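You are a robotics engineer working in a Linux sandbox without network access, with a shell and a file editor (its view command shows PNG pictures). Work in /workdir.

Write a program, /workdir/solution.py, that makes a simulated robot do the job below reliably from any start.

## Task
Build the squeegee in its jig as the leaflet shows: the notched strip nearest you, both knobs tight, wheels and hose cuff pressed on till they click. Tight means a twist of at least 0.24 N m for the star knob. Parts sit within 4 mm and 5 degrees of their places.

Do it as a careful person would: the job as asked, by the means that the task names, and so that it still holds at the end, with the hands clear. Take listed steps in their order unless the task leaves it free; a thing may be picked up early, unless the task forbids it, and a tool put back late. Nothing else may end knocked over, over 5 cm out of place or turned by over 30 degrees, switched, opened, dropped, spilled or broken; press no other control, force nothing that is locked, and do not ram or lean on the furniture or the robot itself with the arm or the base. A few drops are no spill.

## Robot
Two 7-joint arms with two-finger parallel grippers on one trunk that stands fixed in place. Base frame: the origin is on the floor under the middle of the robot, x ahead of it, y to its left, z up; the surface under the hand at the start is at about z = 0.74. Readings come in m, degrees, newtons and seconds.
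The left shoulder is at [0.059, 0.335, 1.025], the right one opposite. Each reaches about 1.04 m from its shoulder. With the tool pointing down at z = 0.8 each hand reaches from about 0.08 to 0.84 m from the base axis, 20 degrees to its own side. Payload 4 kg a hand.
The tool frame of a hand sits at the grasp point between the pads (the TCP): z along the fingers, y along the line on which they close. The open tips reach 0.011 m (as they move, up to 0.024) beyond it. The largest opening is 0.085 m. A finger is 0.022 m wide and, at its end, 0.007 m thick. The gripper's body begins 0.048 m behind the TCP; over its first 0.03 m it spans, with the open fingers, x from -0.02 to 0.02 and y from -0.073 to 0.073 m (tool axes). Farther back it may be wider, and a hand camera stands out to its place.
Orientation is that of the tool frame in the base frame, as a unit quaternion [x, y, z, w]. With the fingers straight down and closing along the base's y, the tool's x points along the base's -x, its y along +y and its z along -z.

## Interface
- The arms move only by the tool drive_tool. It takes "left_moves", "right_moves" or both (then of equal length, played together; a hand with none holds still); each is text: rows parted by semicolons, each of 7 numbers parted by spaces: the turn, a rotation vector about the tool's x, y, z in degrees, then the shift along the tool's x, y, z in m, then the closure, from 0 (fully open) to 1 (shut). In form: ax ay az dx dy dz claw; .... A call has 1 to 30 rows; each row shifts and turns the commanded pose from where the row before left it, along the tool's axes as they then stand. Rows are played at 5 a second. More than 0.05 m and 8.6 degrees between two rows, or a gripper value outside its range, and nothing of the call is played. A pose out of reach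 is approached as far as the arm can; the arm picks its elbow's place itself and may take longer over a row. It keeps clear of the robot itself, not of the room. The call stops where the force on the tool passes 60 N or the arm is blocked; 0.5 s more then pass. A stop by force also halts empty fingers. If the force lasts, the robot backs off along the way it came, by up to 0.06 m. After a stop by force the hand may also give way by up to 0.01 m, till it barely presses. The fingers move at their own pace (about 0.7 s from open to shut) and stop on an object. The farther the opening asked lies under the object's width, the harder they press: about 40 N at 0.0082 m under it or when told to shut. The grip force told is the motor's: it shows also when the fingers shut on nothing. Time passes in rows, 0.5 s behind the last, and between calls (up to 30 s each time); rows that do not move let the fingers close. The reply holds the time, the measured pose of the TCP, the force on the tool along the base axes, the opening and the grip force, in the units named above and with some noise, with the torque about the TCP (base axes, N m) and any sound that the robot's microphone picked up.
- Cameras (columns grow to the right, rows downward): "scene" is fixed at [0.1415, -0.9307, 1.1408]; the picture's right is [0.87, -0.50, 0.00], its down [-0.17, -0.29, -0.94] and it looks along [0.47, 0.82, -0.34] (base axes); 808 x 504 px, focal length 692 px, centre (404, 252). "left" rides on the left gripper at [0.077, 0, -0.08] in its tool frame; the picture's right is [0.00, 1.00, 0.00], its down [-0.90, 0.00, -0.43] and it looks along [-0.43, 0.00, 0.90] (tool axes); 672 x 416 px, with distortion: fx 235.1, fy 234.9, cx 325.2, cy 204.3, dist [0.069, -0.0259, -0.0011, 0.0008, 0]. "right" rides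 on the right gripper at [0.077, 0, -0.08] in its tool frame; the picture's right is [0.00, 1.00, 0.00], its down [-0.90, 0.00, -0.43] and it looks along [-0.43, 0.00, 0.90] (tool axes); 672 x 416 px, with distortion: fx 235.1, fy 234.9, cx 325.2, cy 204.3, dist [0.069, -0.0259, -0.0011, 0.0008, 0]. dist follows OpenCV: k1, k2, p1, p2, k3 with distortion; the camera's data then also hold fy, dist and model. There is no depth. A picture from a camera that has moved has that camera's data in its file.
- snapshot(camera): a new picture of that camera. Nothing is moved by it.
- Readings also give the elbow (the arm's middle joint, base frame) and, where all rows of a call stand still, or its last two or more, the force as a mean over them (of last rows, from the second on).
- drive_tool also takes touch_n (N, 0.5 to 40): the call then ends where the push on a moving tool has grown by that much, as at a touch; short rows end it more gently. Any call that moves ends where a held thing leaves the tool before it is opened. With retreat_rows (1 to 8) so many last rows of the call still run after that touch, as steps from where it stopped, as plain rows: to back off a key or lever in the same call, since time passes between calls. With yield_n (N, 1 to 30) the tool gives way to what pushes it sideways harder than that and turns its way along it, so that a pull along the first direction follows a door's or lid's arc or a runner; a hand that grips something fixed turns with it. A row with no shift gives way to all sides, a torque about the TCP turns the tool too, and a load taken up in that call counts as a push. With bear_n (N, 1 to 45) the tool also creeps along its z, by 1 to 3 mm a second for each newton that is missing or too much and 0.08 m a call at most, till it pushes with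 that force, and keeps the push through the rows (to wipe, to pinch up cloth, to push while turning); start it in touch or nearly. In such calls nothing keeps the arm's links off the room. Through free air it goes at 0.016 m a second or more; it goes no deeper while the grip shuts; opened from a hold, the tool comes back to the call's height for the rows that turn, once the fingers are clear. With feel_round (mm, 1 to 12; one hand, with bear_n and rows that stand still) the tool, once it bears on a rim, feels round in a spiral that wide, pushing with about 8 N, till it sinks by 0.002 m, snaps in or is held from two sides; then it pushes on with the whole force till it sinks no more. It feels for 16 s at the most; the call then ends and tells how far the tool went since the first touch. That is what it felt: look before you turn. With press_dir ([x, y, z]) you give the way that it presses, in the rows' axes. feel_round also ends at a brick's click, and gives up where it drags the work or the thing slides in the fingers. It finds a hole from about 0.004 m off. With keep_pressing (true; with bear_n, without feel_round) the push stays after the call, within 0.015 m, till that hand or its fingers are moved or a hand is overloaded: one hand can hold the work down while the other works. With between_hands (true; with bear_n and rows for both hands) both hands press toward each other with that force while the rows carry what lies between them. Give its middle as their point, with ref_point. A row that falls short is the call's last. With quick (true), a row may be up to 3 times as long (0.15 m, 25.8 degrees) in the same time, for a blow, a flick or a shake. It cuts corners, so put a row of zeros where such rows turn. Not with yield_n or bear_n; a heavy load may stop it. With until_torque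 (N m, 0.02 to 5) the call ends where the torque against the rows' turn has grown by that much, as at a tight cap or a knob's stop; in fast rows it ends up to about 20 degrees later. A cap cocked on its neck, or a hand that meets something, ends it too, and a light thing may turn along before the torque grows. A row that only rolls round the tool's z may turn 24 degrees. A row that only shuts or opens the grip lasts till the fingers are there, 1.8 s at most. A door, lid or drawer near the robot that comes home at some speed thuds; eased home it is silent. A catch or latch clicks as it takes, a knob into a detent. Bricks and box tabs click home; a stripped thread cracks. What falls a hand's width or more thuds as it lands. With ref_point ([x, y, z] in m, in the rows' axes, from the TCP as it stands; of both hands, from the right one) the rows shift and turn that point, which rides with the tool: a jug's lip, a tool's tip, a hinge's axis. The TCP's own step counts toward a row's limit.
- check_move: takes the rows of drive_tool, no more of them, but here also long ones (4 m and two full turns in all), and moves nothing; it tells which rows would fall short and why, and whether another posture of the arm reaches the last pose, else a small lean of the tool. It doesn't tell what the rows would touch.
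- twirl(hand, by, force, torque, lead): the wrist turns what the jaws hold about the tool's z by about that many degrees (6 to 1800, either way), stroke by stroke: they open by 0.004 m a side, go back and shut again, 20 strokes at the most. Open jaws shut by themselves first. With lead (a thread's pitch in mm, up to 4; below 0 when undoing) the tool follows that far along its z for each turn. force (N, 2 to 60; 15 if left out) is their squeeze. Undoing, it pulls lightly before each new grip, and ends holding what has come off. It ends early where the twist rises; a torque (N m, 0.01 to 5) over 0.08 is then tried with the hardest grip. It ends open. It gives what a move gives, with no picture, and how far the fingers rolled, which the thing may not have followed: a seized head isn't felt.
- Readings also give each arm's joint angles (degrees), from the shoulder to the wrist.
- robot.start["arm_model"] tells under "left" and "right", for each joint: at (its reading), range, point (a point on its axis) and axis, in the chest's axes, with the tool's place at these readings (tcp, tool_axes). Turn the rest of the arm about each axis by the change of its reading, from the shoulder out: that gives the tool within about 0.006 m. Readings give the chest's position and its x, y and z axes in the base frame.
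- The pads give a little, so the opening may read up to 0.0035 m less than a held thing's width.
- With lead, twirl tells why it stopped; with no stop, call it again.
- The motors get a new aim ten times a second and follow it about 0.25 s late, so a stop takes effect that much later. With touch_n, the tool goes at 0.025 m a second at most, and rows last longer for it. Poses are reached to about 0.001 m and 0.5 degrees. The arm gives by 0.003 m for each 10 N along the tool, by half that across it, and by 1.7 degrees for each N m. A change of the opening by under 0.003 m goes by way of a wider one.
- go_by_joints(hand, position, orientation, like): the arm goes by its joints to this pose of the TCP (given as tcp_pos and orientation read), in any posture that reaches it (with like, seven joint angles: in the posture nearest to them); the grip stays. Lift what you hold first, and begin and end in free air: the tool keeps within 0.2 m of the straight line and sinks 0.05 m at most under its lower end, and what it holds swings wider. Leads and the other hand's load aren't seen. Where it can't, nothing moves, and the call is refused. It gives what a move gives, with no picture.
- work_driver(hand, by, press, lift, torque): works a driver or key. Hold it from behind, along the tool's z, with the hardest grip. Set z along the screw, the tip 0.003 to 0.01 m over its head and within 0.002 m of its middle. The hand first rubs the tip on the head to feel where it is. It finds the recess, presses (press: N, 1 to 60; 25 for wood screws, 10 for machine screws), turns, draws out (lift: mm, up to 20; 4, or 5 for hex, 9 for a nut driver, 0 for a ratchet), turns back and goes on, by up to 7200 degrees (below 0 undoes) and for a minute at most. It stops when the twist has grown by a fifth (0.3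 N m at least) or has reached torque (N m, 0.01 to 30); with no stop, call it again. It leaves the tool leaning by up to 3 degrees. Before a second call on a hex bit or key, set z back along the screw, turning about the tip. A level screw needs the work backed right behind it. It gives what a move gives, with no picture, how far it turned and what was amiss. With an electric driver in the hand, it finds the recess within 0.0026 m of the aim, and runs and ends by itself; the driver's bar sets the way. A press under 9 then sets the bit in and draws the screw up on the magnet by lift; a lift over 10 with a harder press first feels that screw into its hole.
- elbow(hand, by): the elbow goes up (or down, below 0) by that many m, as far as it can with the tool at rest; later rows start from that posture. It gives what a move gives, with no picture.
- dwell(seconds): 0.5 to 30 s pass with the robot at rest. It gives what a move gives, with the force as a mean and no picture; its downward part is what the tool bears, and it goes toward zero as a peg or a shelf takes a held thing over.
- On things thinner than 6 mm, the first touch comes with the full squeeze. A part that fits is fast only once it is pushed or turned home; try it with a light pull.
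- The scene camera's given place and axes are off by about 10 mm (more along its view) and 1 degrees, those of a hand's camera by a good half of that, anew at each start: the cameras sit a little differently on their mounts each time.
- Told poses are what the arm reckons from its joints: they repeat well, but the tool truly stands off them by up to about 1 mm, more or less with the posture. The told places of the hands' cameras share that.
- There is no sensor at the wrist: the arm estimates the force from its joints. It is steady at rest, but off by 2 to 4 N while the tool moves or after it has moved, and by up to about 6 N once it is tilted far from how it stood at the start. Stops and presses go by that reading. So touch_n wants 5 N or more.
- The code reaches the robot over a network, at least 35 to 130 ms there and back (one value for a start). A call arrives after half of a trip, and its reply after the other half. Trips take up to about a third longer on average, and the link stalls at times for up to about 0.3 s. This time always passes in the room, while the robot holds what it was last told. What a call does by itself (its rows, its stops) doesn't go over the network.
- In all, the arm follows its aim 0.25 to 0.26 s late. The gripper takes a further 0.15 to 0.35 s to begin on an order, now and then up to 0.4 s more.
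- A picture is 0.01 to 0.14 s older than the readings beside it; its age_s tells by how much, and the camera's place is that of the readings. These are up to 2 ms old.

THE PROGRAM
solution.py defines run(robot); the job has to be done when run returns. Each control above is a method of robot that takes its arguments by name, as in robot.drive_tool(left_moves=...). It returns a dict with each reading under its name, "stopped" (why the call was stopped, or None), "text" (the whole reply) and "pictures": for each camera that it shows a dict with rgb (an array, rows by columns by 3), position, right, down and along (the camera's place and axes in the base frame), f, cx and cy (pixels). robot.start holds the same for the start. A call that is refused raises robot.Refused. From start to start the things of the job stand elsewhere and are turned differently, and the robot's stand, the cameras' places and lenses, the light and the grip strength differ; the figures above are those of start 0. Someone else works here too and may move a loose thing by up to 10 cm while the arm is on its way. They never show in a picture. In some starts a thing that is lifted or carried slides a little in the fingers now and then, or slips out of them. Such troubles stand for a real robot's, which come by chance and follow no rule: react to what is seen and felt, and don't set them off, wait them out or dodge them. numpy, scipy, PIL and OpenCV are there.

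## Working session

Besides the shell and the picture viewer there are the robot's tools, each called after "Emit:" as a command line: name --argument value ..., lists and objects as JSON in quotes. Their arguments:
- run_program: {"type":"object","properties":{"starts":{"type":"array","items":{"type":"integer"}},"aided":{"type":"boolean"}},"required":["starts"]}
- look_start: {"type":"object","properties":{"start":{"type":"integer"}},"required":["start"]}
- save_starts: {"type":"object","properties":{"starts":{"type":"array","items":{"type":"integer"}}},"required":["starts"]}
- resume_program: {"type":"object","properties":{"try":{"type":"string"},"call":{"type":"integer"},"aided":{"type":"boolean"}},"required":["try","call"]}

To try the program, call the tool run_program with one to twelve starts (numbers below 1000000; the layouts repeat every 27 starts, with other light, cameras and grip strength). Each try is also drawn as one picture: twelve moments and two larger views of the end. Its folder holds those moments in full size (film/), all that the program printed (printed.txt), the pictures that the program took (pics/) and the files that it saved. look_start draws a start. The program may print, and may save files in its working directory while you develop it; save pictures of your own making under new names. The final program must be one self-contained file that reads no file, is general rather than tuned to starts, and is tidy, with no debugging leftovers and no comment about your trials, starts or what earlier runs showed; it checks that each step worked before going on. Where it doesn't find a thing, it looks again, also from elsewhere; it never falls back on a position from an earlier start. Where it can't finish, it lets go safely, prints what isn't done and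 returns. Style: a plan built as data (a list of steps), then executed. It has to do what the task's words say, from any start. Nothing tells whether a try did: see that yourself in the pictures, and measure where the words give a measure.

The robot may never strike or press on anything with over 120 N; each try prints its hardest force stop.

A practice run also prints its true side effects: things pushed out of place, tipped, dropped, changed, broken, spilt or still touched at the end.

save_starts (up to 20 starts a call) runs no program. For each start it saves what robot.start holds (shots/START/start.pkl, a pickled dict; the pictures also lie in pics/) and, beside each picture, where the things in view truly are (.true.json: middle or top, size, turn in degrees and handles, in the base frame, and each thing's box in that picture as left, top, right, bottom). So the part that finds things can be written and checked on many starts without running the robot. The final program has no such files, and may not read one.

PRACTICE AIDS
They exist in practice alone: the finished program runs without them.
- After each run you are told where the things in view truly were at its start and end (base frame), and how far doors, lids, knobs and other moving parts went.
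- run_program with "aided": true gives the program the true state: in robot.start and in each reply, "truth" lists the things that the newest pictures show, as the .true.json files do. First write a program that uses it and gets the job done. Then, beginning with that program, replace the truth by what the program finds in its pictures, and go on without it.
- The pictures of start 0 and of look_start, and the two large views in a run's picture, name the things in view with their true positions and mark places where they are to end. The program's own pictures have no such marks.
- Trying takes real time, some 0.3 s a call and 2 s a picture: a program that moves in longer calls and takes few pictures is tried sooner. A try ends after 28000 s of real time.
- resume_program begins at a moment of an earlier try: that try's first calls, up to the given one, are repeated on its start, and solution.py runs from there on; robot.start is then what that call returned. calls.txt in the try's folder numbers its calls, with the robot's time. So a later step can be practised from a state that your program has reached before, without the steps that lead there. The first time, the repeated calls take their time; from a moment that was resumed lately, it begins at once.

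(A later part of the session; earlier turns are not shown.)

```bash
cd /workdir; cat src/40_arm.py src/45_grips.py
```

```text
# ---------------------------------------------------------------- arms

UPPER_ARM, FOREARM, HAND = 0.4208, 0.3143, 0.3095
STRETCH = 0.735
SHUT = 0.0
PLAY = np.array([0.65 * MM] * 3 + [0.32] * 3)


def corner(a, b, opposite):
    """The angle, in radians, between the sides a and b of a triangle."""
    return np.arccos(np.clip((a ** 2 + b ** 2 - opposite ** 2) / (2 * a * b), -1, 1))


class Arm:
    """One arm with its gripper and camera, and the part that it holds."""

    def __init__(self, robot, name):
        self.robot, self.name = robot, name
        self.side = 1 if name == "left" else -1
        self.shoulder = np.array([0.059, 0.335 * self.side, 1.025])
        self.held = self.grip = self.in_hand = None
        self.clicked = False
        self.read(robot.start)
        self.aim, self.opening = self.pose, WIDEST
        self.camera = Camera(self.pose, robot.start["pictures"][name])

    def read(self, reply):
        self.reply = reply
        self.clicked |= "snap" in reply["text"] or "click" in reply["text"]
        self.pose = shift(*reply[self.name + "_tcp_pos"])
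        self.pose[:3, :3] = Rotation.from_quat(reply[self.name + "_orientation"]).as_matrix()
        self.width = reply[self.name + "_gripper_width"]
        if self.held:
            self.held.pose = self.pose @ self.in_hand

    @property
    def hand(self):
        return Thing(self.name + " hand", gripper(self.width), self.pose)

    def hold(self, part, grip):
        self.held, self.grip, self.in_hand, self.clicked = part, grip, inv(grip.pose), False
        self.read(self.reply)

    def bulk(self, poses):
        """Points on the hand and its load at each of the poses."""
        points = gripper(max(self.width, self.opening)).skin
        if self.held:
            points = np.vstack([points, carry(self.in_hand, self.held.shape.skin)])
        return carry(np.array(poses), points)

    def posture(self, poses):
        """For tool poses: wrist roll, heading of the arm, and how awkward they are (inf: out of reach)."""
        x, y, z, position = (np.asarray(poses)[..., :3, i] for i in range(4))
        wrist = position - HAND * z - self.shoulder
        span = norm(wrist, axis=-1)
        heading, rise = np.radians(bearing(wrist)), np.arcsin(wrist[..., 2] / span)
        slope = rise - corner(span, FOREARM, UPPER_ARM)
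        forearm = np.stack([np.cos(slope) * np.cos(heading), np.cos(slope) * np.sin(heading), np.sin(slope)], -1)
        hinge = np.cross(forearm, z)
        roll = np.degrees(np.arctan2((hinge * x).sum(-1), -(hinge * y).sum(-1)))
        bent_down = hinge[..., 1] * np.cos(heading) - hinge[..., 0] * np.sin(heading)
        steepness = np.degrees(rise + corner(span, UPPER_ARM, FOREARM))
        off_trunk = wrist[..., 0] > np.where(wrist[..., 1] * self.side > 0.1, 0.08, 0.18)
        fine = (off_trunk & (norm(wrist[..., :2], axis=-1) > 0.2) & (span > 0.27) & (span < STRETCH)
                & (steepness < 80) & (abs(roll) < 162) & (bent_down > 0.15) & (angle_between(forearm, z) < 112))
        strain = (np.interp(span, [0.67, 0.715, STRETCH], [0, 1.5, 4.5]) + np.maximum(abs(roll) - 110, 0) / 50
                  + np.maximum(steepness - 68, 0) / 10 + np.maximum(-self.side * np.degrees(heading) - 48, 0) / 5
                  + np.maximum(-self.side * position[..., 1] - 0.22, 0) * 25)
        return roll, np.degrees(heading), np.where(fine, strain, np.inf)

    def strain(self, *poses):
        """The greatest strain over the poses, or over each set of them."""
        return np.max([self.posture(pose)[2] for pose in poses], 0)

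    def lifted(self, pose, height):
        """The pose raised by this height, if any, and drawn in as far as the arm is too short for that."""
        pose = raised(pose, max(height, 0))
        wrist = pose[:3, 3] - HAND * pose[:3, 2] - self.shoulder
        excess = norm(wrist[:2]) - np.sqrt((STRETCH - MM) ** 2 - wrist[2] ** 2)
        return shift(*-max(excess, 0) * unit(wrist[:2])) @ pose

    def path(self, goals, pace):
        """For each goal the poses, one to a row, that lead on to it; the wrist rolls the way its limits allow."""
        here = tool_coordinates(self.aim)
        forearm = self.pose[:3, 3] - HAND * self.pose[:3, 2] - self.reply[self.name + "_elbow"]
        roll, heading = -self.side * self.reply[self.name + "_joint angles"][6], bearing(forearm)
        legs = []
        for goal in goals:
            there = tool_coordinates(goal)
            new_roll, new_heading, _ = self.posture(goal)
            twist = new_roll - roll + wrap(new_heading - heading)
            there[3] = here[3] + twist + wrap(there[3] - here[3] - twist)
            change = there - here
            rows = int(max(norm(change[:3]) / pace, (abs(change[3]) + norm(change[4:])) / 8.0)) + 1
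            steps = (here + change * row / rows for row in range(1, rows + 1))
            legs.append([tool_pose(step[:3], step[3], step[4:]) for step in steps])
            here, roll, heading = there, new_roll, new_heading
        return legs

    def play(self, poses, pressing=False, **guards):
        """Drives through the poses. Gives what stopped the arm, or None."""
        claw = np.clip(1 - self.opening / WIDEST, 0, 1)
        for first in range(0, len(poses), 30):
            rows = []
            for pose in poses[first:first + 30]:
                step = inv(self.aim) @ pose
                rows.append(" ".join("%.5f" % n for n in (*rotation_vector(step), *step[:3, 3], claw)))
                self.aim = pose
            self.read(self.robot.drive_tool(**{self.name + "_moves": "; ".join(rows)}, **guards))
            stopped = "out of reach" if "out of reach" in self.reply["text"] else self.reply["stopped"]
            if stopped or "bear_n" in guards:
                self.aim = self.pose
                break
        miss = offset(self.aim, self.pose)
        if not pressing:
            self.aim = nudged(self.aim, miss * (abs(miss) > PLAY))
        if self.held and self.opening == SHUT and self.width < max(self.grip.width - 6 * MM, MM):
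            part, self.held = self.held, None
            raise Trouble(f"the {part.name} slipped out of the fingers")
        return stopped

    def go(self, *goals, pace=0.04, **guards):
        return self.play(sum(self.path(goals, pace), []), **guards)

    def reach(self, *goals, pace=0.04, **guards):
        """Goes through the goals, and has to arrive."""
        for rest_of_way in (goals, goals[-1:]):
            stopped = self.go(*rest_of_way, pace=pace, **guards)
            miss = offset(goals[-1], self.pose)
            if norm(miss[:3]) < 6 * MM and norm(miss[3:]) < 3:
                return
            if stopped:
                break
        raise Trouble(f"the {self.name} hand {'was stopped' if stopped else 'fell short'} on its way")

    def settle(self, goal):
        """Goes to a near goal as exactly as the arm can."""
        for _ in range(3):
            self.reach(goal, pace=0.005, touch_n=12)
            if (abs(offset(goal, self.pose)) <= PLAY).all():
                return

    def go_by_joints(self, goal, joints):
        orientation = Rotation.from_matrix(goal[:3, :3]).as_quat()
        self.read(self.robot.go_by_joints(hand=self.name, position=goal[:3, 3].tolist(),
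                                          orientation=orientation.tolist(), like=joints))
        self.aim = self.pose

    def set_fingers(self, opening):
        self.opening = opening
        self.play([self.aim], pressing=True)

    def let_go(self):
        """Opens the fingers a little and draws the hand back."""
        self.held = None
        self.set_fingers(min(self.grip.width + 10 * MM, WIDEST))
        for back, pace in ((0.02, 0.005), (0.04, 0.02)):
            self.reach(self.lifted(self.aim @ shift(z=-back), 0), pace=pace)


# ---------------------------------------------------------------- grips

# The tool's pose in the part's frame, the width between the pads, how poor a grip it is, and whether
# the part can be put in its place with it.
Grip = namedtuple("Grip", "pose width cost final")


def pinches(places, width, twists=(0, 180), leans=(0, 12, 24, 36), final=True):
    """Upright and leaning grips of this width in mm, with the fingertips at the places, given as (pose, cost)."""
    grips = []
    for (place, cost), twist, lean in product(places, twists, sorted({*leans, *np.negative(leans)})):
        toward_corner = 11 * MM * np.clip(lean / 45, -1, 1)
        rise = (11 * MM - abs(toward_corner)) * np.sin(np.radians(abs(lean)))
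        pose = place @ tool_pose(rise * UP, twist, (0, lean)) @ shift(toward_corner, 0, -fingertip(width * MM))
        grips.append(Grip(pose, width * MM, cost + abs(lean) / 10, final and lean == 0))
    return grips


ALL_ROUND, STEEP = range(0, 360, 20), (36, 54)
LOBES = [turn(z=72 * lobe) for lobe in range(5)]
STRIP_GRIPS = (
    pinches([(on_arc(x, 0, 35.8), abs(x) / 16) for x in (0, -30, 30, -60, 60)], 9.1)
    + pinches([(on_arc(x, 0, 28), abs(x) / 40) for x in (0, -40, 40, -80, 80)], 9.1, final=False)
    + pinches([(on_arc(x * e, 0, 21.5) @ turn(x=90 * side) @ shift(z=-depth * MM), abs(x - 65) / 20 + 4 / depth)
               for x in (45, 65, 85, 105) for e in ENDS for side in ENDS for depth in (2, 4, 8)], 43, final=False)
    + pinches([(on_arc(x, 0, 20) @ OVER, 0) for x in (-60, 60)], 3.4, final=False))
GRIPS = {
    FRAME: pinches([(on_arc(x, 0, 2), abs(x) / 5) for x in (0, -20, 20)], 52.4),
    COVER: pinches([(on_arc(x, 0, 2.5), abs(x) / 10) for x in (0, -25, 25)], 52.4),
    NOTCHED: STRIP_GRIPS,
    PLAIN: STRIP_GRIPS,
    KNOB: (pinches([(lobe @ shift(1.55 * MM, 0, 9 * MM), 0) for lobe in LOBES], 31.5, (90, 270))
           + pinches([(lobe @ shift(5.3 * MM, 0, 9 * MM), 0) for lobe in LOBES], 33, leans=STEEP)
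           + pinches([(lobe @ shift(5.3 * MM, 0, 20.8 * MM) @ OVER, 0) for lobe in LOBES], 33, leans=(0, 18, *STEEP),
                     final=False)
           + pinches([(lobe @ shift(z=17 * MM) @ turn(y=90), 0) for lobe in LOBES], 33, leans=(0, 18), final=False)),
    WHEEL: pinches([(shift(z=2.2 * MM), 0)], 44.1, ALL_ROUND, (0, 12, 24, *STEEP)),
    CUFF: (pinches([(shift(z=24 * MM), 0)], 32.9, ALL_ROUND)
           + pinches([(shift(z=3 * MM), 0)], 40.8, ALL_ROUND, STEEP)
           + pinches([(shift(z=15 * MM) @ OVER, 0)], 40.8, ALL_ROUND, (0, 18, *STEEP), final=False)
           + pinches([(turn(z=twist) @ shift(-4 * MM, 0, 11 * MM) @ turn(y=90), 0) for twist in ALL_ROUND], 40.8,
                     leans=(0, 18), final=False)),
}

# How a part can rest on the table besides upright, and how many times it then has to be turned.
RESTS = {**dict.fromkeys(STRIPS, [(pose, 1) for pose in LYING]),
         KNOB: [*((shift(z=14.4 * MM) @ turn(y=-90) @ lobe, 1) for lobe in LOBES), (shift(z=23 * MM) @ OVER, 2)],
         CUFF: [*((shift(z=20.4 * MM) @ turn(y=90) @ turn(z=twist), 1) for twist in ALL_ROUND),
                (shift(z=44 * MM) @ OVER, 2)]}


def clears_table(rest, grip):
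    camera_side, closing, fingers = (rest @ grip.pose)[2, :3]
    return camera_side > -0.62 and abs(closing) < 0.15 and fingers < -0.5


def rest_with(shape, grip):
    """The best pose in which this grip can set the part down, if any, and how many turns are then left to do."""
    rests = [(np.eye(4), 0), *RESTS.get(shape, [])]
    return next((rest for rest in rests if clears_table(rest[0], grip)), (None, 2 if shape in STRIPS else np.inf))
```

```bash
cd /workdir; cat src/50_room.py src/60_handling.py
```

```text
# ---------------------------------------------------------------- moving among the things

TABLE_TOP = Thing("table", Shape(Box((0, 1500), both(1500), (-100, 0))), shift(z=TABLE))
PART_HEIGHT = Thing("height of the loose parts", TABLE_TOP.shape, shift(z=TABLE + 0.035))
TRUNK = Thing("trunk", Shape(Box((-200, 170), both(350), (0, 1600))), np.eye(4))
PARKED_JOINTS = [-22, 20, 0, 92, 0, 68, 92]
BERTH = 0.08


class Room:
    """The arms and what is known of the things. A thing that has not been found has no pose."""

    def __init__(self, robot):
        self.robot = robot
        self.arms = [Arm(robot, "left"), Arm(robot, "right")]
        self.things = {name: Thing(name, shape) for name, shape in THINGS.items()}
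        self.built, self.handled, self.chart = [], set(), None
        self.scans = self.setbacks = 0

    @property
    def scene(self):
        return [thing for thing in self.things.values() if thing.pose is not None]

    @property
    def loose(self):
        return [thing for thing in self.things.values() if thing.shape in GRIPS and thing not in self.built]

    def other(self, arm):
        return self.arms[arm is self.arms[0]]

    def around(self, part):
        """All that stands still, but for this part."""
        return [thing for thing in (TABLE_TOP, TRUNK, *self.scene) if thing is not part]

    def berth(self, points):
        """How far the points keep from the leaflet, which is tall and may have been moved; BERTH is enough."""
        leaflet = self.things["leaflet"]
        return BERTH if leaflet.pose is None else leaflet.distance(points, BERTH).min()

    def doubts(self, shape):
        """Random costs that grow with each setback, so that what failed is not simply done again."""
        return np.random.default_rng(self.setbacks).random(shape) * 0.5 * self.setbacks


def clashes(points, things, margin):
    """The things that the points come nearer to than the margin."""
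    return [thing for thing in things if thing.distance(points, abs(margin) + MM).min() < margin]


def upright(tool):
    return tool_pose(tool[:3, 3], tool_coordinates(tool)[3])


def route(room, arm, goal):
    """The lowest free way to the goal, or None: a pose to rise to, and the poses from there to one over the goal."""
    start, partner, close_shave = arm.aim, room.other(arm), None
    levels = np.arange(min(start[2, 3], goal[2, 3]), 1.11, 0.025)
    detours = [(0, 0), (0, 1), *product((0.06, 0.14, -0.08, 0.22), (0.5, 0, 1))]
    for (inward, share), level in product(detours, levels):
        up, over = (arm.lifted(pose, level - pose[2, 3]) for pose in (start, goal))
        middle = up[:3, 3] * (1 - share) + over[:3, 3] * share - [inward, 0, 0]
        if inward:
            across = [shift(*middle - pose[:3, 3]) @ pose for pose in (up, over)] + [over]
        else:
            across = [upright(pose) for pose in (up, over) if share] + [over]
        legs = arm.path([up, *across, goal], 0.015)
        in_reach = np.isfinite(arm.strain(sum(legs, [])))
        if not in_reach[np.argmax(in_reach):].all():
            continue
        bulk = arm.bulk([up] + sum(legs[1:-1], []))
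        if (not clashes(bulk, [PART_HEIGHT, *room.around(arm.held)], 0.015)
                and not clashes(arm.bulk(sum(legs, [])), [partner.hand], 0.012)):
            if room.berth(bulk) > room.berth(bulk[[0, -1]]) - 0.02:
                return up, across
            close_shave = close_shave or (up, across)
    return close_shave


def travel(room, arm, goals):
    """Takes the hand and its load through free air to the first of the goals that it can get to. Gives that goal."""
    for goal in islice(goals, 12):
        if way := route(room, arm, goal):
            break
    else:
        raise Trouble(f"there is no free way for the {arm.name} hand")
    up, across = way
    rise = up[2, 3] - arm.aim[2, 3]
    if rise > MM and arm.held:
        arm.reach(arm.lifted(arm.aim, min(rise, 0.03)), pace=0.006)
    if up[2, 3] > arm.aim[2, 3] + 2 * MM:
        arm.reach(up, pace=0.02)
    for pose in across:
        arm.reach(pose, pace=0.03 if arm.held else 0.04)
    if goal[2, 3] < across[-1][2, 3] - MM:
        arm.reach(goal, pace=0.005, touch_n=12)
    return goal


def park(room, arm):
    """Takes the empty hand to its own side, well over the table, and the arm into its usual posture."""
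    place = tool_pose((0.46, 0.5 * arm.side, 1.0), 110 * arm.side)
    if norm(arm.pose[:3, 3] - place[:3, 3]) > 0.01:
        try:
            travel(room, arm, [place])
        except Trouble:
            arm.reach(arm.lifted(arm.aim, 0.97 - arm.aim[2, 3]), pace=0.005, touch_n=12)
            arm.go_by_joints(place, PARKED_JOINTS)
    if abs(np.subtract(arm.reply[arm.name + "_joint angles"], PARKED_JOINTS)).max() > 100:
        arm.go_by_joints(place, PARKED_JOINTS)


# ---------------------------------------------------------------- looking

def stance(twist, lean, ahead, aside, distance):
    """The tool pose from which the camera has the origin at this distance and these angles off the tool's z."""
    tool = tool_pose((0, 0, 0), twist, (0, lean))
    ray = unit(np.array([-np.tan(np.radians(ahead)), np.tan(np.radians(aside)), 1]))
    return shift(*-carry(tool, [0.077, 0, -0.08] + distance * ray)) @ tool


STANCES = np.array([stance(*values) for values in product(
    range(0, 360, 20), (0, 20, 40), (-5, 15), (-30, 0, 30), (0.17, 0.21, 0.26, 0.32))])
STATIONS = [(0.62, 0.54, 90), (0.56, 0.36, 90), (0.54, 0.16, 90), (0.50, -0.02, 90),
            (0.62, 0.30, 180), (0.60, 0.40, 270), (0.56, 0.16, 250)]


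def snapshot(room, arm):
    picture = room.robot.snapshot(camera=arm.name)["pictures"][arm.name]
    return View(picture, arm.camera, arm.width, [room.other(arm).hand])


def viewpoints(room, arm, points, earlier):
    """Free tool poses that show the points large and whole, and not as the earlier views did, the best first."""
    centre, partner = points.mean(0), room.other(arm)
    poses = shift(*centre) @ STANCES
    eyes = poses @ arm.camera.mount
    sight = eyes[:, :3, 3] - centre
    shown = sample(arm.camera.mask(WIDEST), arm.camera.project(carry(inv(eyes), points)), cv2.INTER_NEAREST) > 0
    way = norm(poses[:, :3, 3] - arm.pose[:3, 3], axis=1) + angle_between(poses[:, :3, 0], arm.pose[:3, 0]) / 900
    worth = 1 / norm(sight, axis=1) / (1 + arm.strain(poses, raised(poses, 0.03)) / 4 + way / 2)
    worth /= 1 + room.doubts(len(poses)) / 8
    for back, apart in ((0, 0), (HAND, 0.15)):
        worth *= arm.side * (poses @ shift(z=-back) - partner.pose @ shift(z=-back))[:, 1, 3] > apart
    for view in earlier:
        worth *= np.minimum(angle_between(sight, view.pose[:3, 3] - centre) / 50, 1)
    queue = sorted((-hope, False, i) for i, hope in enumerate(worth * shown.mean(1) ** 2) if hope > 0)
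    while queue:
        _, proven, i = heapq.heappop(queue)
        hand = carry(poses[i], gripper(WIDEST).skin)
        if proven:
            yield poses[i]
        elif not clashes(hand, room.around(None), 0.025) and not clashes(hand, [partner.hand], 0.04):
            lines = sight_lines(points, eyes[i, :3, 3])[:, RAY > 0.015]
            hidden = np.any([(thing.distance(lines, MM) < 0).any(1) for thing in (partner.hand, *room.scene)], 0)
            share = (shown[i] & ~hidden).mean() * room.berth(hand) / BERTH
            heapq.heappush(queue, (-worth[i] * share ** 2, True, i))


def look(room, arm, points, count=1, earlier=()):
    """Takes the hand to so many places from which its camera shows the points well, and gives its views."""
    arm.opening, views = WIDEST, []
    for _ in range(count):
        travel(room, arm, viewpoints(room, arm, points, [*earlier, *views]))
        views.append(snapshot(room, arm))
    return views


def outline(thing):
    """A few points along a thing's edges."""
    points = thing.shape.edges[0]
    return carry(thing.pose, points[np.linspace(0, len(points) - 1, 40).astype(int)])


def inspect(room, part):
    """Two close views of the part, taken by the nearer hand."""
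    arm = min(room.arms, key=lambda arm: norm(arm.shoulder - part.middle))
    park(room, room.other(arm))
    return look(room, arm, outline(part), 2)


def locate(room, part):
    """Measures a loose part where it was last seen, or close by."""
    if part.pose is None:
        raise Trouble(f"the {part.name} was not found")
    for again in (False, True):
        level = part.shape not in STRIPS and abs(part.pose[2, 3] - TABLE) < 0.5 * MM and part.pose[2, 2] > 0.9999
        freedom = slack((3, 3, 0.5), (0.3, 0.3, 4)) if level else slack((3, 3, 2), (3, 2, 3))
        views, places = inspect(room, part), room.chart.table_spots[::3]
        if best_fit(views, part, [(part.pose, freedom)], room.scene):
            part.pose = raised(part.pose, max(TABLE - carry(part.pose, part.shape.skin)[:, 2].min(), 0))
            return
        if again or not hunt(part, Chart(views), places[part.distance(places, 0.2) < 0.13], room.scene, part.middle, 0):
            raise Trouble(f"the {part.name} is not where it was")


def scan(room):
    """Views of the whole table from both hands, from other places each time."""
    drift = 0.03 * np.array([-abs(np.sin(2 * room.scans)), np.sin(room.scans), 0])
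    room.scans += 1
    views = []
    for arm in room.arms:
        park(room, arm)
    for arm in room.arms:
        arm.opening = WIDEST
        for x, y, twist in STATIONS:
            station = tool_pose([x, y * arm.side, 1.07] + drift, twist * arm.side)
            if route(room, arm, station):
                travel(room, arm, [station])
                views.append(snapshot(room, arm))
        park(room, arm)
    return views


def take_stock(room, views):
    """Finds the loose parts and what stands about in the views, and in a new scan if a part is missing."""
    room.chart = Chart(views)
    for thing in room.things.values():
        if thing.shape in FURNISHINGS:
            pattern, within = FURNISHINGS[thing.shape]
            for score, pose in room.chart.search(pattern, 1):
                thing.pose = pose @ within if score > 0.3 else thing.pose
    last_seen = [(part.shape, part.pose) for part in room.loose if part.pose is not None]
    for part in room.loose:
        part.pose = None
    for again in (False, True):
        missing = [part for part in room.loose if part.pose is None]
        chart = Chart(scan(room)) if again and missing else room.chart
        for part in missing:
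            former = [pose for shape, pose in last_seen if shape is part.shape]
            find(part, chart, room.scene, former, part.shape in room.handled)
    room.chart.vacate(set(room.loose) & set(room.scene))


def survey(room):
    """Finds the jig and the parts, and learns from the largest of them how the cameras truly sit on the hands."""
    views, cameras = scan(room), [arm.camera for arm in room.arms]
    for camera in cameras:
        balance_colours(camera, [view for view in views if view.camera is camera])
    chart, jig = Chart(views), room.things["jig"]
    for thing in (room.things[name] for name in ("jig", "frame", "cover")):
        thing.pose = next((pose for _, pose in chart.search(LOOKS[thing.shape][0][0], 1)), None)
    marks = {thing: ON_TABLE for thing in room.scene if thing.shape in (JIG, FRAME, COVER)}
    if fit(views, marks, room.scene, (20, 20, 15, 15, 10, 10, 7, 5, 3, 2), cameras).get(jig, 0) < 0.5:
        raise Trouble("the jig was not found")
    take_stock(room, views)
    close_views = []
    for arm in room.arms:
        close_views += look(room, arm, outline(jig), 3)
        park(room, arm)
    fit(views + close_views, {thing: ON_TABLE for thing in marks if thing in room.scene}, room.scene, (3, 2, 1), cameras)


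# ---------------------------------------------------------------- picking up and setting down

APPROACH = 0.06
DETOUR = 6


def onward_strain(arm, grips, goals):
    """For each grip, the least strain with which the arm brings the part to one of the goals."""
    tools = np.array(goals)[:, None] @ np.array([grip.pose for grip in grips])
    return np.where([grip.final for grip in grips], arm.strain(tools).min(0), np.inf)


def choose_grip(room, part, goals, movable):
    """The best way to take the part: arm, grip, opening, and which of the movable things have to go first."""
    grips = GRIPS[part.shape]
    takes = part.pose @ np.array([grip.pose for grip in grips])
    costs = np.array([arm.strain(takes, takes @ shift(z=-APPROACH), raised(takes, 0.06))
                      + np.minimum(onward_strain(arm, grips, goals), DETOUR) for arm in room.arms])
    costs += [grip.cost + 2 * DETOUR * rest_with(part.shape, grip)[1] for grip in grips] + room.doubts(costs.shape)
    costs = np.where(takes[:, 2, 2] < -0.45, costs + 4 * abs(takes[:, 2, 1]), np.inf)
    best, choice = np.inf, None
    for side, i in zip(*np.unravel_index(np.argsort(costs, None), costs.shape)):
        if costs[side, i] >= best:
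            break
        way_in = np.array([takes[i] @ shift(z=-back) for back in spaced(0, APPROACH, 0.012)])
        for gap, margin, risk in ((6, 6, 0), (5, 2.5, 0.5), (3, 1.2, 2)):
            opening = grips[i].width + 2 * gap * MM
            if clashes(carry(takes[i], np.vstack([gripper(grips[i].width).skin, gripper(opening).skin])), [TABLE_TOP], 0):
                continue
            blockers = clashes(carry(way_in, gripper(opening).skin), set(room.scene) - {part}, margin * MM)
            cost = costs[side, i] + risk + DETOUR * len(blockers)
            if cost < best and set(blockers) <= set(movable):
                best, choice = cost, (room.arms[side], grips[i], opening, blockers)
    if choice is None:
        raise Trouble(f"there is no way to grip the {part.name}")
    return choice


def close_on(room, arm, part, grip, freedom, views=()):
    """From just before the part: checks where it is, goes in and shuts the fingers on it."""
    view, before, expected = snapshot(room, arm), arm.aim, part.pose
    if fit([view, *views], {part: freedom}, room.scene, exact=view)[part] < AGREED:
        part.pose = expected
        raise Trouble(f"the {part.name} is not where it was")
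    goal = part.pose @ grip.pose
    arm.settle(goal @ shift(z=-0.035))
    arm.go(goal, pace=0.004, touch_n=9)
    if norm(arm.pose[:3, 3] - goal[:3, 3]) < 2.5 * MM:
        opening = arm.opening
        arm.set_fingers(SHUT)
        if abs(arm.width - grip.width) < 3 * MM:
            return arm.hold(part, grip)
        arm.set_fingers(opening)
    arm.go(before, pace=0.01)
    raise Trouble(f"the fingers did not get round the {part.name}")


def take(room, part, goals, movable):
    """Grips the part, if possible so that it can be brought to one of the goals. Gives the arm."""
    locate(room, part)
    arm, grip, opening, blockers = choose_grip(room, part, goals, movable)
    if blockers:
        for blocker in blockers:
            put_aside(room, blocker)
        return take(room, part, goals, [])
    park(room, room.other(arm))
    room.handled.add(part.shape)
    arm.opening = opening
    travel(room, arm, [part.pose @ grip.pose @ shift(z=-APPROACH)])
    close_on(room, arm, part, grip, slack((2, 2, 0.7), (0.5, 0.5, 2)))
    return arm


def free_spots(room, arm, goals):
    """Tool poses that set the held part on bare table, the nearest first; from there it has to get on to a goal."""
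    part = arm.held
    rest, to_do = rest_with(part.shape, arm.grip)
    if rest is None:
        return
    places = grid(spaced(0.3, 0.75, 0.025), spaced(-0.6, 0.6, 0.025), [TABLE])
    places = places[room.chart.at(0, "bare", places) > 0.5]
    spots = np.array([turn(z=twist) @ rest for twist in range(0, 360, 20)])
    spots = np.concatenate([shift(*place) @ spots for place in places])
    tools = next_tools = spots @ inv(arm.in_hand)
    costs = (arm.strain(tools, raised(tools, 0.08)) + 4 * norm(spots[:, :3, 3] - part.pose[:3, 3], axis=1)
             + angle_between(spots[:, :3, 0], part.pose[:3, 0]) / 180 + room.doubts(len(spots)))
    if goals is not None:
        grips = [grip for grip in GRIPS[part.shape]
                 if clears_table(rest, grip) and (rest_with(part.shape, grip)[1] < to_do or grip.final)]
        takes = spots @ np.array([grip.pose for grip in grips])[:, None]
        onward = np.min([helper.strain(takes, raised(takes, 0.1)).T + [grip.cost for grip in grips]
                         + (0 if to_do else onward_strain(helper, grips, goals)) for helper in room.arms], 0)
        costs, next_tools = costs + onward.min(1), takes[onward.argmin(1), np.arange(len(spots))]
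    others = [thing for thing in room.scene if thing is not part]
    rim = part.shape.skin[::len(part.shape.skin) // 60]
    for i in np.argsort(costs)[:np.isfinite(costs).sum()]:
        body, bulk = carry(spots[i], rim), arm.bulk([tools[i]])[0]
        hands = np.vstack([bulk, carry(next_tools[i], gripper(arm.grip.width).skin)])
        if (room.chart.at(0, "bare", body[:, None] + ring(30)[::4]).mean() > 0.9 and not clashes(body, others, 0.035)
                and not clashes(hands, others, 0.012) and not clashes(bulk, [TABLE_TOP], -4 * MM)
                and room.berth(hands) > 0.06):
            yield tools[i]


def set_down(room, arm, goals=None):
    """Sets the held part down on a free spot."""
    over = travel(room, arm, (raised(tool, 0.05) for tool in free_spots(room, arm, goals)))
    arm.go(raised(over, -0.03), pace=0.005, touch_n=7)
    arm.go(raised(over, -0.0515), pace=0.002, touch_n=7, pressing=True)
    if over[2, 3] - arm.pose[2, 3] < 0.042:
        raise Trouble(f"something is in the way under the {arm.held.name}")
    arm.let_go()


def put_aside(room, part):
    set_down(room, take(room, part, [part.pose], []))


def hand_over(room, giver, goals):
    """Has the other hand take a strip by its bead. Gives that arm."""
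    part, taker = giver.held, room.other(giver)
    grips = [grip for grip in GRIPS[part.shape] if grip.final]
    meetings = np.array([shift(x, y, 0.92) @ turn(z=twist) @ turn(x=tilt) for x, y, twist, tilt in product(
        (0.45, 0.53, 0.6), (-0.1, 0, 0.1), range(0, 360, 15), (-90, -55, -45, -35, 35, 45, 55, 90))])
    gives, takes = meetings @ inv(giver.in_hand), meetings[:, None] @ np.array([grip.pose for grip in grips])
    costs = (giver.strain(gives, gives @ shift(z=-APPROACH))[:, None] + taker.strain(takes, takes @ shift(z=-APPROACH))
             + np.minimum(onward_strain(taker, grips, goals), DETOUR) + [grip.cost for grip in grips]
             + 10 * (gives[:, None, 2, 2] - takes[..., 2, 2]) ** 2 + room.doubts(takes.shape[:2]))
    giver_hand = Thing("hand", gripper(WIDEST), inv(giver.in_hand))
    costs[:, [bool(clashes(carry(grip.pose, gripper(0.025).skin), [giver_hand], 0.02)) for grip in grips]] = np.inf
    for m, g in zip(*np.unravel_index(np.argsort(costs, None)[:np.isfinite(costs).sum()], costs.shape)):
        bulk = np.vstack([giver.bulk(gives[m:m + 1])[0], carry(takes[m, g], gripper(0.025).skin)])
        if not clashes(bulk, room.around(part), 0.03) and room.berth(bulk) > 0.06 and route(room, giver, gives[m]):
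            break
    else:
        raise Trouble(f"the hands find no place to pass the {part.name}")
    travel(room, giver, [gives[m]])
    side_views = look(room, taker, outline(part))
    measure_held(room, giver, side_views, slack((5, 3, 1), (4, 1, 5)))
    taker.opening = grips[g].width + 16 * MM
    travel(room, taker, [part.pose @ grips[g].pose @ shift(z=-APPROACH)])
    close_on(room, taker, part, grips[g], slack((2, 2, 1), (2, 1, 2)), side_views)
    giver.let_go()
    park(room, giver)
    return taker


def measure_held(room, arm, views, freedom, base=None):
    """Measures how the part sits in the fingers, in these views and the hand's own, and where its base is."""
    part, views, expected = arm.held, [snapshot(room, arm), *views], arm.held.pose
    slacks = {part: freedom, room.things["jig"]: FIXED}
    for swing in (0, 4, -4, 9, -9, 15, -15, 25, -25):
        part.pose = arm.pose @ shift(z=0.02) @ turn(y=swing) @ shift(z=-0.02) @ arm.in_hand
        if fit(views, slacks, room.scene, (12, 8, 5, 3, 1.5, 1))[part] > AGREED + 0.05:
            if base in room.built:
                fit(views, {**slacks, base: slack((0.5, 0.5, 0), (0, 0, 0.15))}, room.scene, (3, 1.5, 1))
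            arm.in_hand = inv(arm.pose) @ part.pose
            return
    part.pose = expected
    raise Trouble(f"the {part.name} has shifted in the fingers")


def fetch(room, part, goals):
    """Gets the part into a hand that can bring it to one of the goals, by way of the table if need be."""
    for _ in range(6):
        arm = take(room, part, goals, [other for other in room.loose if other is not part])
        if part.shape in STRIPS and rest_with(part.shape, arm.grip)[1]:
            arm = hand_over(room, arm, goals)
        if np.isfinite(onward_strain(arm, [arm.grip], goals)[0]):
            return arm
        set_down(room, arm, goals)
    raise Trouble(f"no hand can bring the {part.name} to its place")
```

```bash
cd /workdir; cat src/70_job.py; cat dev/build.sh; cat dev/hook.py
```

```text
# ---------------------------------------------------------------- putting parts in their places

# A part, what it goes on, its pose there, from what height over that it is lowered, and what joins the two.
Joint = namedtuple("Joint", "part base seat height join")

ROOM_FOR_THE_WORK = Shape(Box(both(207), both(32), (0, 28)), Box(both(207), both(48), (28, 120)), bent=True)
PROBES = [np.eye(4), np.eye(4), *(shift(0, MM * s) for s in ENDS), *(shift(1.2 * MM * s) for s in ENDS),
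          *(turn(z=0.4 * s) for s in ENDS)]


def clear_jig(room, spared):
    """Puts aside the loose parts that lie where the squeegee is to be built, but for the spared one."""
    work = Thing("work", ROOM_FOR_THE_WORK, room.things["jig"].pose)
    for part in sorted(set(room.loose) & set(room.scene) - {spared}, key=lambda part: -part.middle[2]):
        if clashes(carry(part.pose, part.shape.skin), [work], 0):
            put_aside(room, part)


def lower(arm, tool, force):
    """Goes down to the tool pose or till the part bears. Gives the height that is left."""
    arm.go(raised(tool, -1.5 * MM), pace=0.002, touch_n=force, pressing=True)
    return arm.pose[2, 3] - tool[2, 3]


def lay(room, arm, tool):
    """Lowers the part straight into its place."""
    return lower(arm, tool, 9) < 2.5 * MM


# How a strip goes in: the depth of its leading end, how far that keeps from the slot's end and how far it is
# swung aside, in mm, and the strip's slant.
DIPS = [(-4, 3, 0, 4), (-1, 3, 2.5, 4), (1.5, 3, -2.5, 4), (4, 3, 2.5, 4), (6, 3, -2, 4), (8, 2, 1.5, 4),
        (10, 0, -1.2, 4), *((depth, 0, 1.2 * (-1) ** (depth // 2), 4) for depth in range(12, 28, 2)), (27, 0, 0, 0)]


def slot(room, arm, tool):
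    """Dips one end of a strip into its slot and sinks the rest in after it, swaying it so that it finds the way."""
    def dips(end):
        return [tool @ arm.in_hand @ on_arc(-inset * end, aside, 35 - depth) @ shift(0.15 * end) @ turn(y=slant * end)
                @ shift(-0.15 * end) @ inv(arm.in_hand) for depth, inset, aside, slant in DIPS]

    seen_end = np.sign((room.other(arm).shoulder - arm.shoulder) @ arm.held.pose[:3, 0])
    first, *steps = dips(seen_end if np.isfinite(arm.strain(*dips(seen_end))) else -seen_end)
    arm.settle(first)
    return not arm.go(*steps, pace=0.002, touch_n=12, pressing=True) and lay(room, arm, tool)


def thread(arm, tool, force, leeway):
    """Lowers the part over its pin, and feels for the way if it bears on the tip. Tells whether it is down."""
    if lower(arm, tool, force) > leeway:
        arm.play([arm.aim] * 3, bear_n=force, feel_round=4)
        lower(arm, raised(arm.pose, tool[2, 3] - arm.pose[2, 3]), force)
    return arm.pose[2, 3] - tool[2, 3] < leeway


def click(room, arm, tool):
    """Presses the part on till it clicks."""
    if thread(arm, tool, 10, 6 * MM):
        arm.play([arm.aim] * 6, bear_n=8 if arm.clicked else 18)
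    return arm.clicked and arm.pose[2, 3] - tool[2, 3] < 3 * MM


def screw(room, arm, tool):
    """Sets the knob on its stud and turns it tight."""
    started = raised(tool, 6 * MM)
    if arm.pose[2, 3] > started[2, 3] + 2 * MM and not thread(arm, started, 7, 1.7 * MM):
        return False
    park(room, room.other(arm))
    knob, arm.held = arm.held, None
    for _ in range(6):
        arm.read(room.robot.twirl(hand=arm.name, by=1800, force=15, torque=0.4, lead=1.0))
        arm.aim, arm.opening = arm.pose, arm.width
        if "rose to the torque asked for" in arm.reply["text"]:
            knob.pose = tool @ arm.in_hand
            return True
    arm.let_go()
    raise Trouble(f"the {knob.name} does not get tight")


def choose_seat(room, arm, base, seats, height):
    """Of the held part's poses on its base, the one that the hand reaches best and has room at."""
    tools = base.pose @ np.array(seats) @ inv(arm.in_hand)
    costs = arm.strain(raised(tools, height)) + angle_between(tools[:, :3, 0], arm.pose[:3, 0]) / 400
    fingers = gripper(arm.grip.width + 10 * MM).skin
    others = [thing for thing in room.scene if thing is not arm.held]
    for margin in (5, 3, 1):
        for i in np.argsort(costs)[:np.isfinite(costs).sum()]:
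            if not clashes(carry(raised(tools[i], 3 * MM), fingers), others, margin * MM):
                return seats[i]
    raise Trouble(f"the hand has no room to put the {arm.held.name} in")


def line_up(room, arm, base, seat, side_views):
    """Measures the held part and its base, which has some play in the jig. Gives the tool pose that seats the part."""
    part = arm.held
    freedom = slack((2, 2, 2), (3, 3, 1)) if part.shape in ROUND else slack((4, 1, 3), (1, 4, 0.6))
    measure_held(room, arm, side_views, freedom, base)
    if part.shape not in ROUND or angle_between(part.pose[:3, 2], UP) > 6:
        return base.pose @ seat @ inv(arm.in_hand)
    return shift(*carry(base.pose @ seat, 8 * MM * UP) - carry(part.pose, 8 * MM * UP)) @ arm.pose


def bring_in(room, arm, joint, seat):
    """Carries the held part over its seat and joins it there, while the other hand looks on."""
    part, base, helper = arm.held, room.things[joint.base], room.other(arm)
    travel(room, arm, [arm.lifted(base.pose @ seat @ inv(arm.in_hand), joint.height + 0.015)])
    nearby = carry(base.pose, base.shape.edges[0])
    nearby = nearby[norm(nearby - part.middle, axis=1) < norm(np.ptp(part.shape.bounds, axis=0)) / 2 + 0.06]
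    points = np.vstack([outline(part), nearby[::len(nearby) // 15 + 1]])
    side_views = look(room, helper, points, earlier=[snapshot(room, arm)])
    for probe in PROBES:
        tool = line_up(room, arm, base, seat @ probe, side_views)
        arm.settle(raised(tool, joint.height))
        if joint.join(room, arm, tool):
            return
        arm.reach(arm.lifted(arm.aim, tool[2, 3] + joint.height + 0.01 - arm.aim[2, 3]), pace=0.005)
        side_views = [snapshot(room, helper)]
    raise Trouble(f"the {part.name} does not go in")


def misfit(part, seat):
    """How far the worst point of the part lies from where it would in this seat: sideways, and in height."""
    points = np.outer([0, 0.02], UP) if part.shape in ROUND else part.shape.skin
    miss = carry(part.pose, points) - carry(seat, points)
    return norm(miss[:, :2], axis=1).max(), abs(miss[:, 2]).max()


def sits(part, seat, height=3 * MM):
    return part.pose is not None and np.less(misfit(part, seat), (5 * MM, height)).all()


def put_in(room, joint):
    """Fetches a part and joins it to its base. One that is on its pin already is not lifted if it can be helped."""
    part, base = room.things[joint.part], room.things[joint.base]
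    seats = [joint.seat @ turn(z=twist) for twist in range(0, 360, 18 if part.shape in ROUND else 360)]
    clear_jig(room, part)
    arm, seat = fetch(room, part, raised(base.pose @ np.array(seats), joint.height)), base.pose @ joint.seat
    on_its_pin = part.shape in ROUND and sits(part, seat, 10 * MM)
    if not (on_its_pin and joint.join(room, arm, raised(arm.pose, seat[2, 3] - part.pose[2, 3]))):
        bring_in(room, arm, joint, choose_seat(room, arm, base, seats, joint.height))
    room.built += [part] * (part.shape in ROUND)
    arm.let_go()


def install(room, joint):
    """Puts a part in its place and checks that it sits there. What has been fastened is only checked again."""
    part, base = room.things[joint.part], room.things[joint.base]
    if part in room.loose and (part.shape in ROUND or not sits(part, base.pose @ joint.seat)):
        put_in(room, joint)
    freedom, seat = slack(3, (3, 3, 15) if part.shape in ROUND else (3, 2, 2)), base.pose @ joint.seat
    seen = best_fit(inspect(room, part), part, [(part.pose, freedom)], room.scene, 0.45, [room.things["jig"]])
    if not (seen and sits(part, seat)):
        raise Trouble(f"the {part.name} does not sit in its place")
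    off = inv(seat) @ part.pose
    part.pose = seat @ shift(*off[:2, 3]) @ turn(z=bearing(off[:3, 0]))
    room.built += [part] * (part in room.loose)


def withdraw(room):
    """Sets down what is still held and takes both hands clear of the table."""
    for arm in sorted(room.arms, key=lambda arm: arm.held is not None):
        if arm.held:
            try:
                set_down(room, arm)
            except Trouble:
                if arm.held and room.setbacks < 3:
                    raise
        if arm.held:
            arm.go(raised(arm.aim, TABLE - arm.aim[2, 3]), pace=0.004, touch_n=7, pressing=True)
            arm.let_go()
        park(room, arm)


# ---------------------------------------------------------------- the job

THINGS = {"jig": JIG, "leaflet": LEAFLET, "rack": RACK, "frame": FRAME, "cover": COVER,
          "notched strip": NOTCHED, "plain strip": PLAIN, "cuff": CUFF,
          "first knob": KNOB, "second knob": KNOB, "first wheel": WHEEL, "second wheel": WHEEL}

PLAN = [
    ("find the jig and the parts", survey),
    ("lay the frame into the jig", install, Joint("frame", "jig", shift(z=32 * MM), 0.012, lay)),
    ("put the notched strip into the near slot", install,
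     Joint("notched strip", "frame", shift(0, -SLOT * MM, -23 * MM), 0.045, slot)),
    ("put the plain strip into the far slot", install,
     Joint("plain strip", "frame", shift(0, SLOT * MM, -23 * MM), 0.045, slot)),
    ("lay the cover on", install, Joint("cover", "frame", shift(z=12 * MM), 0.030, lay)),
    ("screw the first knob tight", install, Joint("first knob", "cover", on_arc(STUD, 0, 15), 0.014, screw)),
    ("screw the second knob tight", install, Joint("second knob", "cover", on_arc(-STUD, 0, 15), 0.014, screw)),
    ("press the first wheel on", install, Joint("first wheel", "frame", on_arc(PIN, 0, 13), 0.025, click)),
    ("press the second wheel on", install, Joint("second wheel", "frame", on_arc(-PIN, 0, 13), 0.025, click)),
    ("press the hose cuff on", install, Joint("cuff", "cover", shift(z=15 * MM), 0.021, click)),
    ("take the hands clear", withdraw),
]
TRIES = 8


def carry_out(room, words, action, *arguments):
    """Does one step. If it goes wrong, frees the hands, looks over the table and tries again. Tells if it worked."""
    for room.setbacks in range(TRIES):
        try:
            if room.setbacks and action is install:
                withdraw(room)
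                take_stock(room, scan(room))
            action(room, *arguments)
            return True
        except (Trouble, room.robot.Refused) as trouble:
            print(f"Trying to {words}: {trouble}.")
    return False


def run(robot):
    room = Room(robot)
    for done, step in enumerate(PLAN):
        if not carry_out(room, *step):
            carry_out(room, *PLAN[-1])
            print("Not done: " + "; ".join(words for words, *_ in PLAN[done:-1]) + ".")
            return
    print("The squeegee is built.")
#!/bin/bash
cd /workdir; if [ "$1" = final ]; then cat src/*.py > solution.py; else cat src/*.py dev/hook.py > solution.py; echo "$1" >> solution.py; fi; python3 -m py_compile solution.py; wc -l solution.py


# ---- dev hooks
import pickle, time, traceback, functools
np.set_printoptions(precision=2, suppress=True, linewidth=190)
_K = np.array([1e3]*3+[1]*3); _depth=[0]; _spy=[None]; _log=open('log.txt','w')
def _p(*a):
    print('  '*_depth[0], *a, file=_log); _log.flush()
class Spy:
    def __init__(s, robot):
        s.r = robot; s.start = robot.start; s.n = 0; s.last = robot.start; s.Refused = robot.Refused; s.calls = 0; s.tag = ''; s.now=[]; s.room=None
        pickle.dump(robot.start, open('start.pkl', 'wb'))
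    def __getattr__(s, k):
        f = getattr(s.r, k)
        def g(**a):
            r = f(**a); s.calls += 1
            if k == 'snapshot':
                s.n += 1; s.now = r.get('truth') or []; R=s.room
                pickle.dump(dict(r, last={k: v for k, v in s.last.items() if k != 'pictures'}, tag=s.tag, poses={n:t.pose for n,t in R.things.items()},
                    cams={x.name:(x.camera.mount,x.camera.gain) for x in R.arms}), open('snap_%03d.pkl' % s.n, 'wb'))
                _p('snap',s.n,a['camera'],'call',s.calls)
            elif k != 'check_move':
                s.last = r; h='left' if 'left_moves' in a or a.get('hand')=='left' else 'right'
                ex = [l[:110] for l in r['text'].split('\n') if not l.startswith(('left_', 'right_', 'chest', 't:', 'left joints', 'right joints'))]
                if ex or r['stopped'] or s.tag in ('lay','slot','click','screw','lower','thread'): _p('[%d %s %s t=%s]' % (s.calls, k, h, r['t']), np.array(r[h+'_tcp_pos'])*1e3, 'F',r[h+'_contact_force'],'w',r[h+'_gripper_width'], ex)
            return r
        return g
def _name(x): return x.name if isinstance(x,(Thing,Arm)) else x.part if isinstance(x,Joint) else None
def _trace(name):
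    f=globals()[name]
    @functools.wraps(f)
    def g(*a,**k):
        _p(name,*[n for n in map(_name,a) if n],'(t=%s cpu=%d)'%(_spy[0].last['t'],time.process_time())); _depth[0]+=1; old=_spy[0].tag; _spy[0].tag=name
        try:
            r=f(*a,**k)
            if name=='choose_grip': _p('->',r[0].name,tool_coordinates(a[1].pose@r[1].pose)*_K,'cost %.1f'%r[1].cost,r[1].final,'open %.3f'%r[2],[b.name for b in r[3]])
            elif name=='line_up': _p('-> in hand',offset(np.eye(4),a[1].grip.pose@a[1].in_hand)*_K,'move',offset(a[1].pose,r)*_K)
            elif name=='lower': _p('-> left %.1f'%(r*1e3))
            elif isinstance(r,(bool,np.bool_)): _p('->',r)
            return r
        except Trouble as e: _p('TROUBLE',e); raise
        finally: _depth[0]-=1; _spy[0].tag=old
    globals()[name]=g; return f,g
_map=dict(_trace(n) for n in 'survey scan take_stock locate choose_grip close_on take set_down put_aside hand_over lower lay slot click screw thread line_up bring_in put_in install withdraw'.split() if n in globals())
PLAN=[(s[0],_map.get(s[1],s[1]),*[j._replace(join=_map.get(j.join,j.join)) for j in s[2:]]) for s in PLAN]
_fit=fit
def fit(views,slacks,*a,**k):
    was={t:t.pose for t in slacks}; r=_fit(views,slacks,*a,**k)
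    for t in slacks:
        key=t.name.replace('first ','').replace('second ','').replace(' strip',' rubber'); tt=[y for y in _spy[0].now if key in y['name'] and 'carton' not in y['name']]
        e=min((t.middle-y['centre'] for y in tt),key=norm)*1e3 if tt else ''
        _p('fit',t.name,'%.2f'%r[t],'moved',offset(np.eye(4),inv(was[t])@t.pose)*_K,'at',t.middle*1e3,'err',e)
    return r
_misfit=misfit
def misfit(part,seat):
    r=_misfit(part,seat); _p('misfit',np.array(r)*1e3,offset(np.eye(4),inv(seat)@part.pose)*_K); return r
_Room=Room
def Room(robot):
    robot.room=_Room(robot); return robot.room
_run=run
def run(robot):
    _spy[0]=Spy(robot)
    try: _run(_spy[0])
    except Exception: traceback.print_exc(file=_log); print(traceback.format_exc())
    R=_spy[0].room
    pickle.dump(dict(poses={n:t.pose for n,t in R.things.items()},bare=R.chart and R.chart.layer(0)['bare']),open('end.pkl','wb'))
    print('calls',_spy[0].calls,'pictures',_spy[0].n,'t',_spy[0].last['t'],'cpu',round(time.process_time()))
# ---- injected faults (practice only): DROPS = parts let fall mid-carry, OFFSET = mm of wrong aim for round parts
DROPS=0; OFFSET=0; POOL=['frame','notched strip','plain strip','cover','first knob','second knob','first wheel','second wheel','cuff']; _inj={}
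def _rng():
    if 'rng' not in _inj:
        _inj['rng']=np.random.default_rng(int(_spy[0].start['pictures']['left']['rgb'].sum())); _inj['todo']=set(_inj['rng'].choice(POOL,DROPS,False)); _inj['off']=set()
    return _inj['rng']
_play=Arm.play
def _play2(self,poses,pressing=False,**g):
    r=_rng()
    if self.held and self.held.name in _inj['todo'] and _spy[0].tag=='bring_in' and not g and len(poses)>3 and norm((poses[-1]-self.aim)[:2,3])>.06:
        k=max(1,int(len(poses)*r.uniform(.3,1.05))); _inj['todo'].discard(self.held.name); _play(self,poses[:k])
        _p('INJECTED DROP',self.held.name,self.held.middle*1e3); print('(injected drop: %s)'%self.held.name)
        self.opening=min(self.grip.width+.012,WIDEST); _play(self,[self.aim]); self.opening=SHUT; return _play(self,[self.aim])
    return _play(self,poses,pressing,**g)
Arm.play=_play2
_line_up=line_up
def line_up(room,arm,base,seat,views):
    t=_line_up(room,arm,base,seat,views); r=_rng()
    if OFFSET and arm.held.shape in ROUND and arm.held.name not in _inj['off']:
        _inj['off'].add(arm.held.name); a=r.uniform(0,6.28); d=OFFSET*MM*np.array([np.cos(a),np.sin(a)]); _p('INJECTED OFFSET',d*1e3); t=shift(*d)@t
    return t
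```

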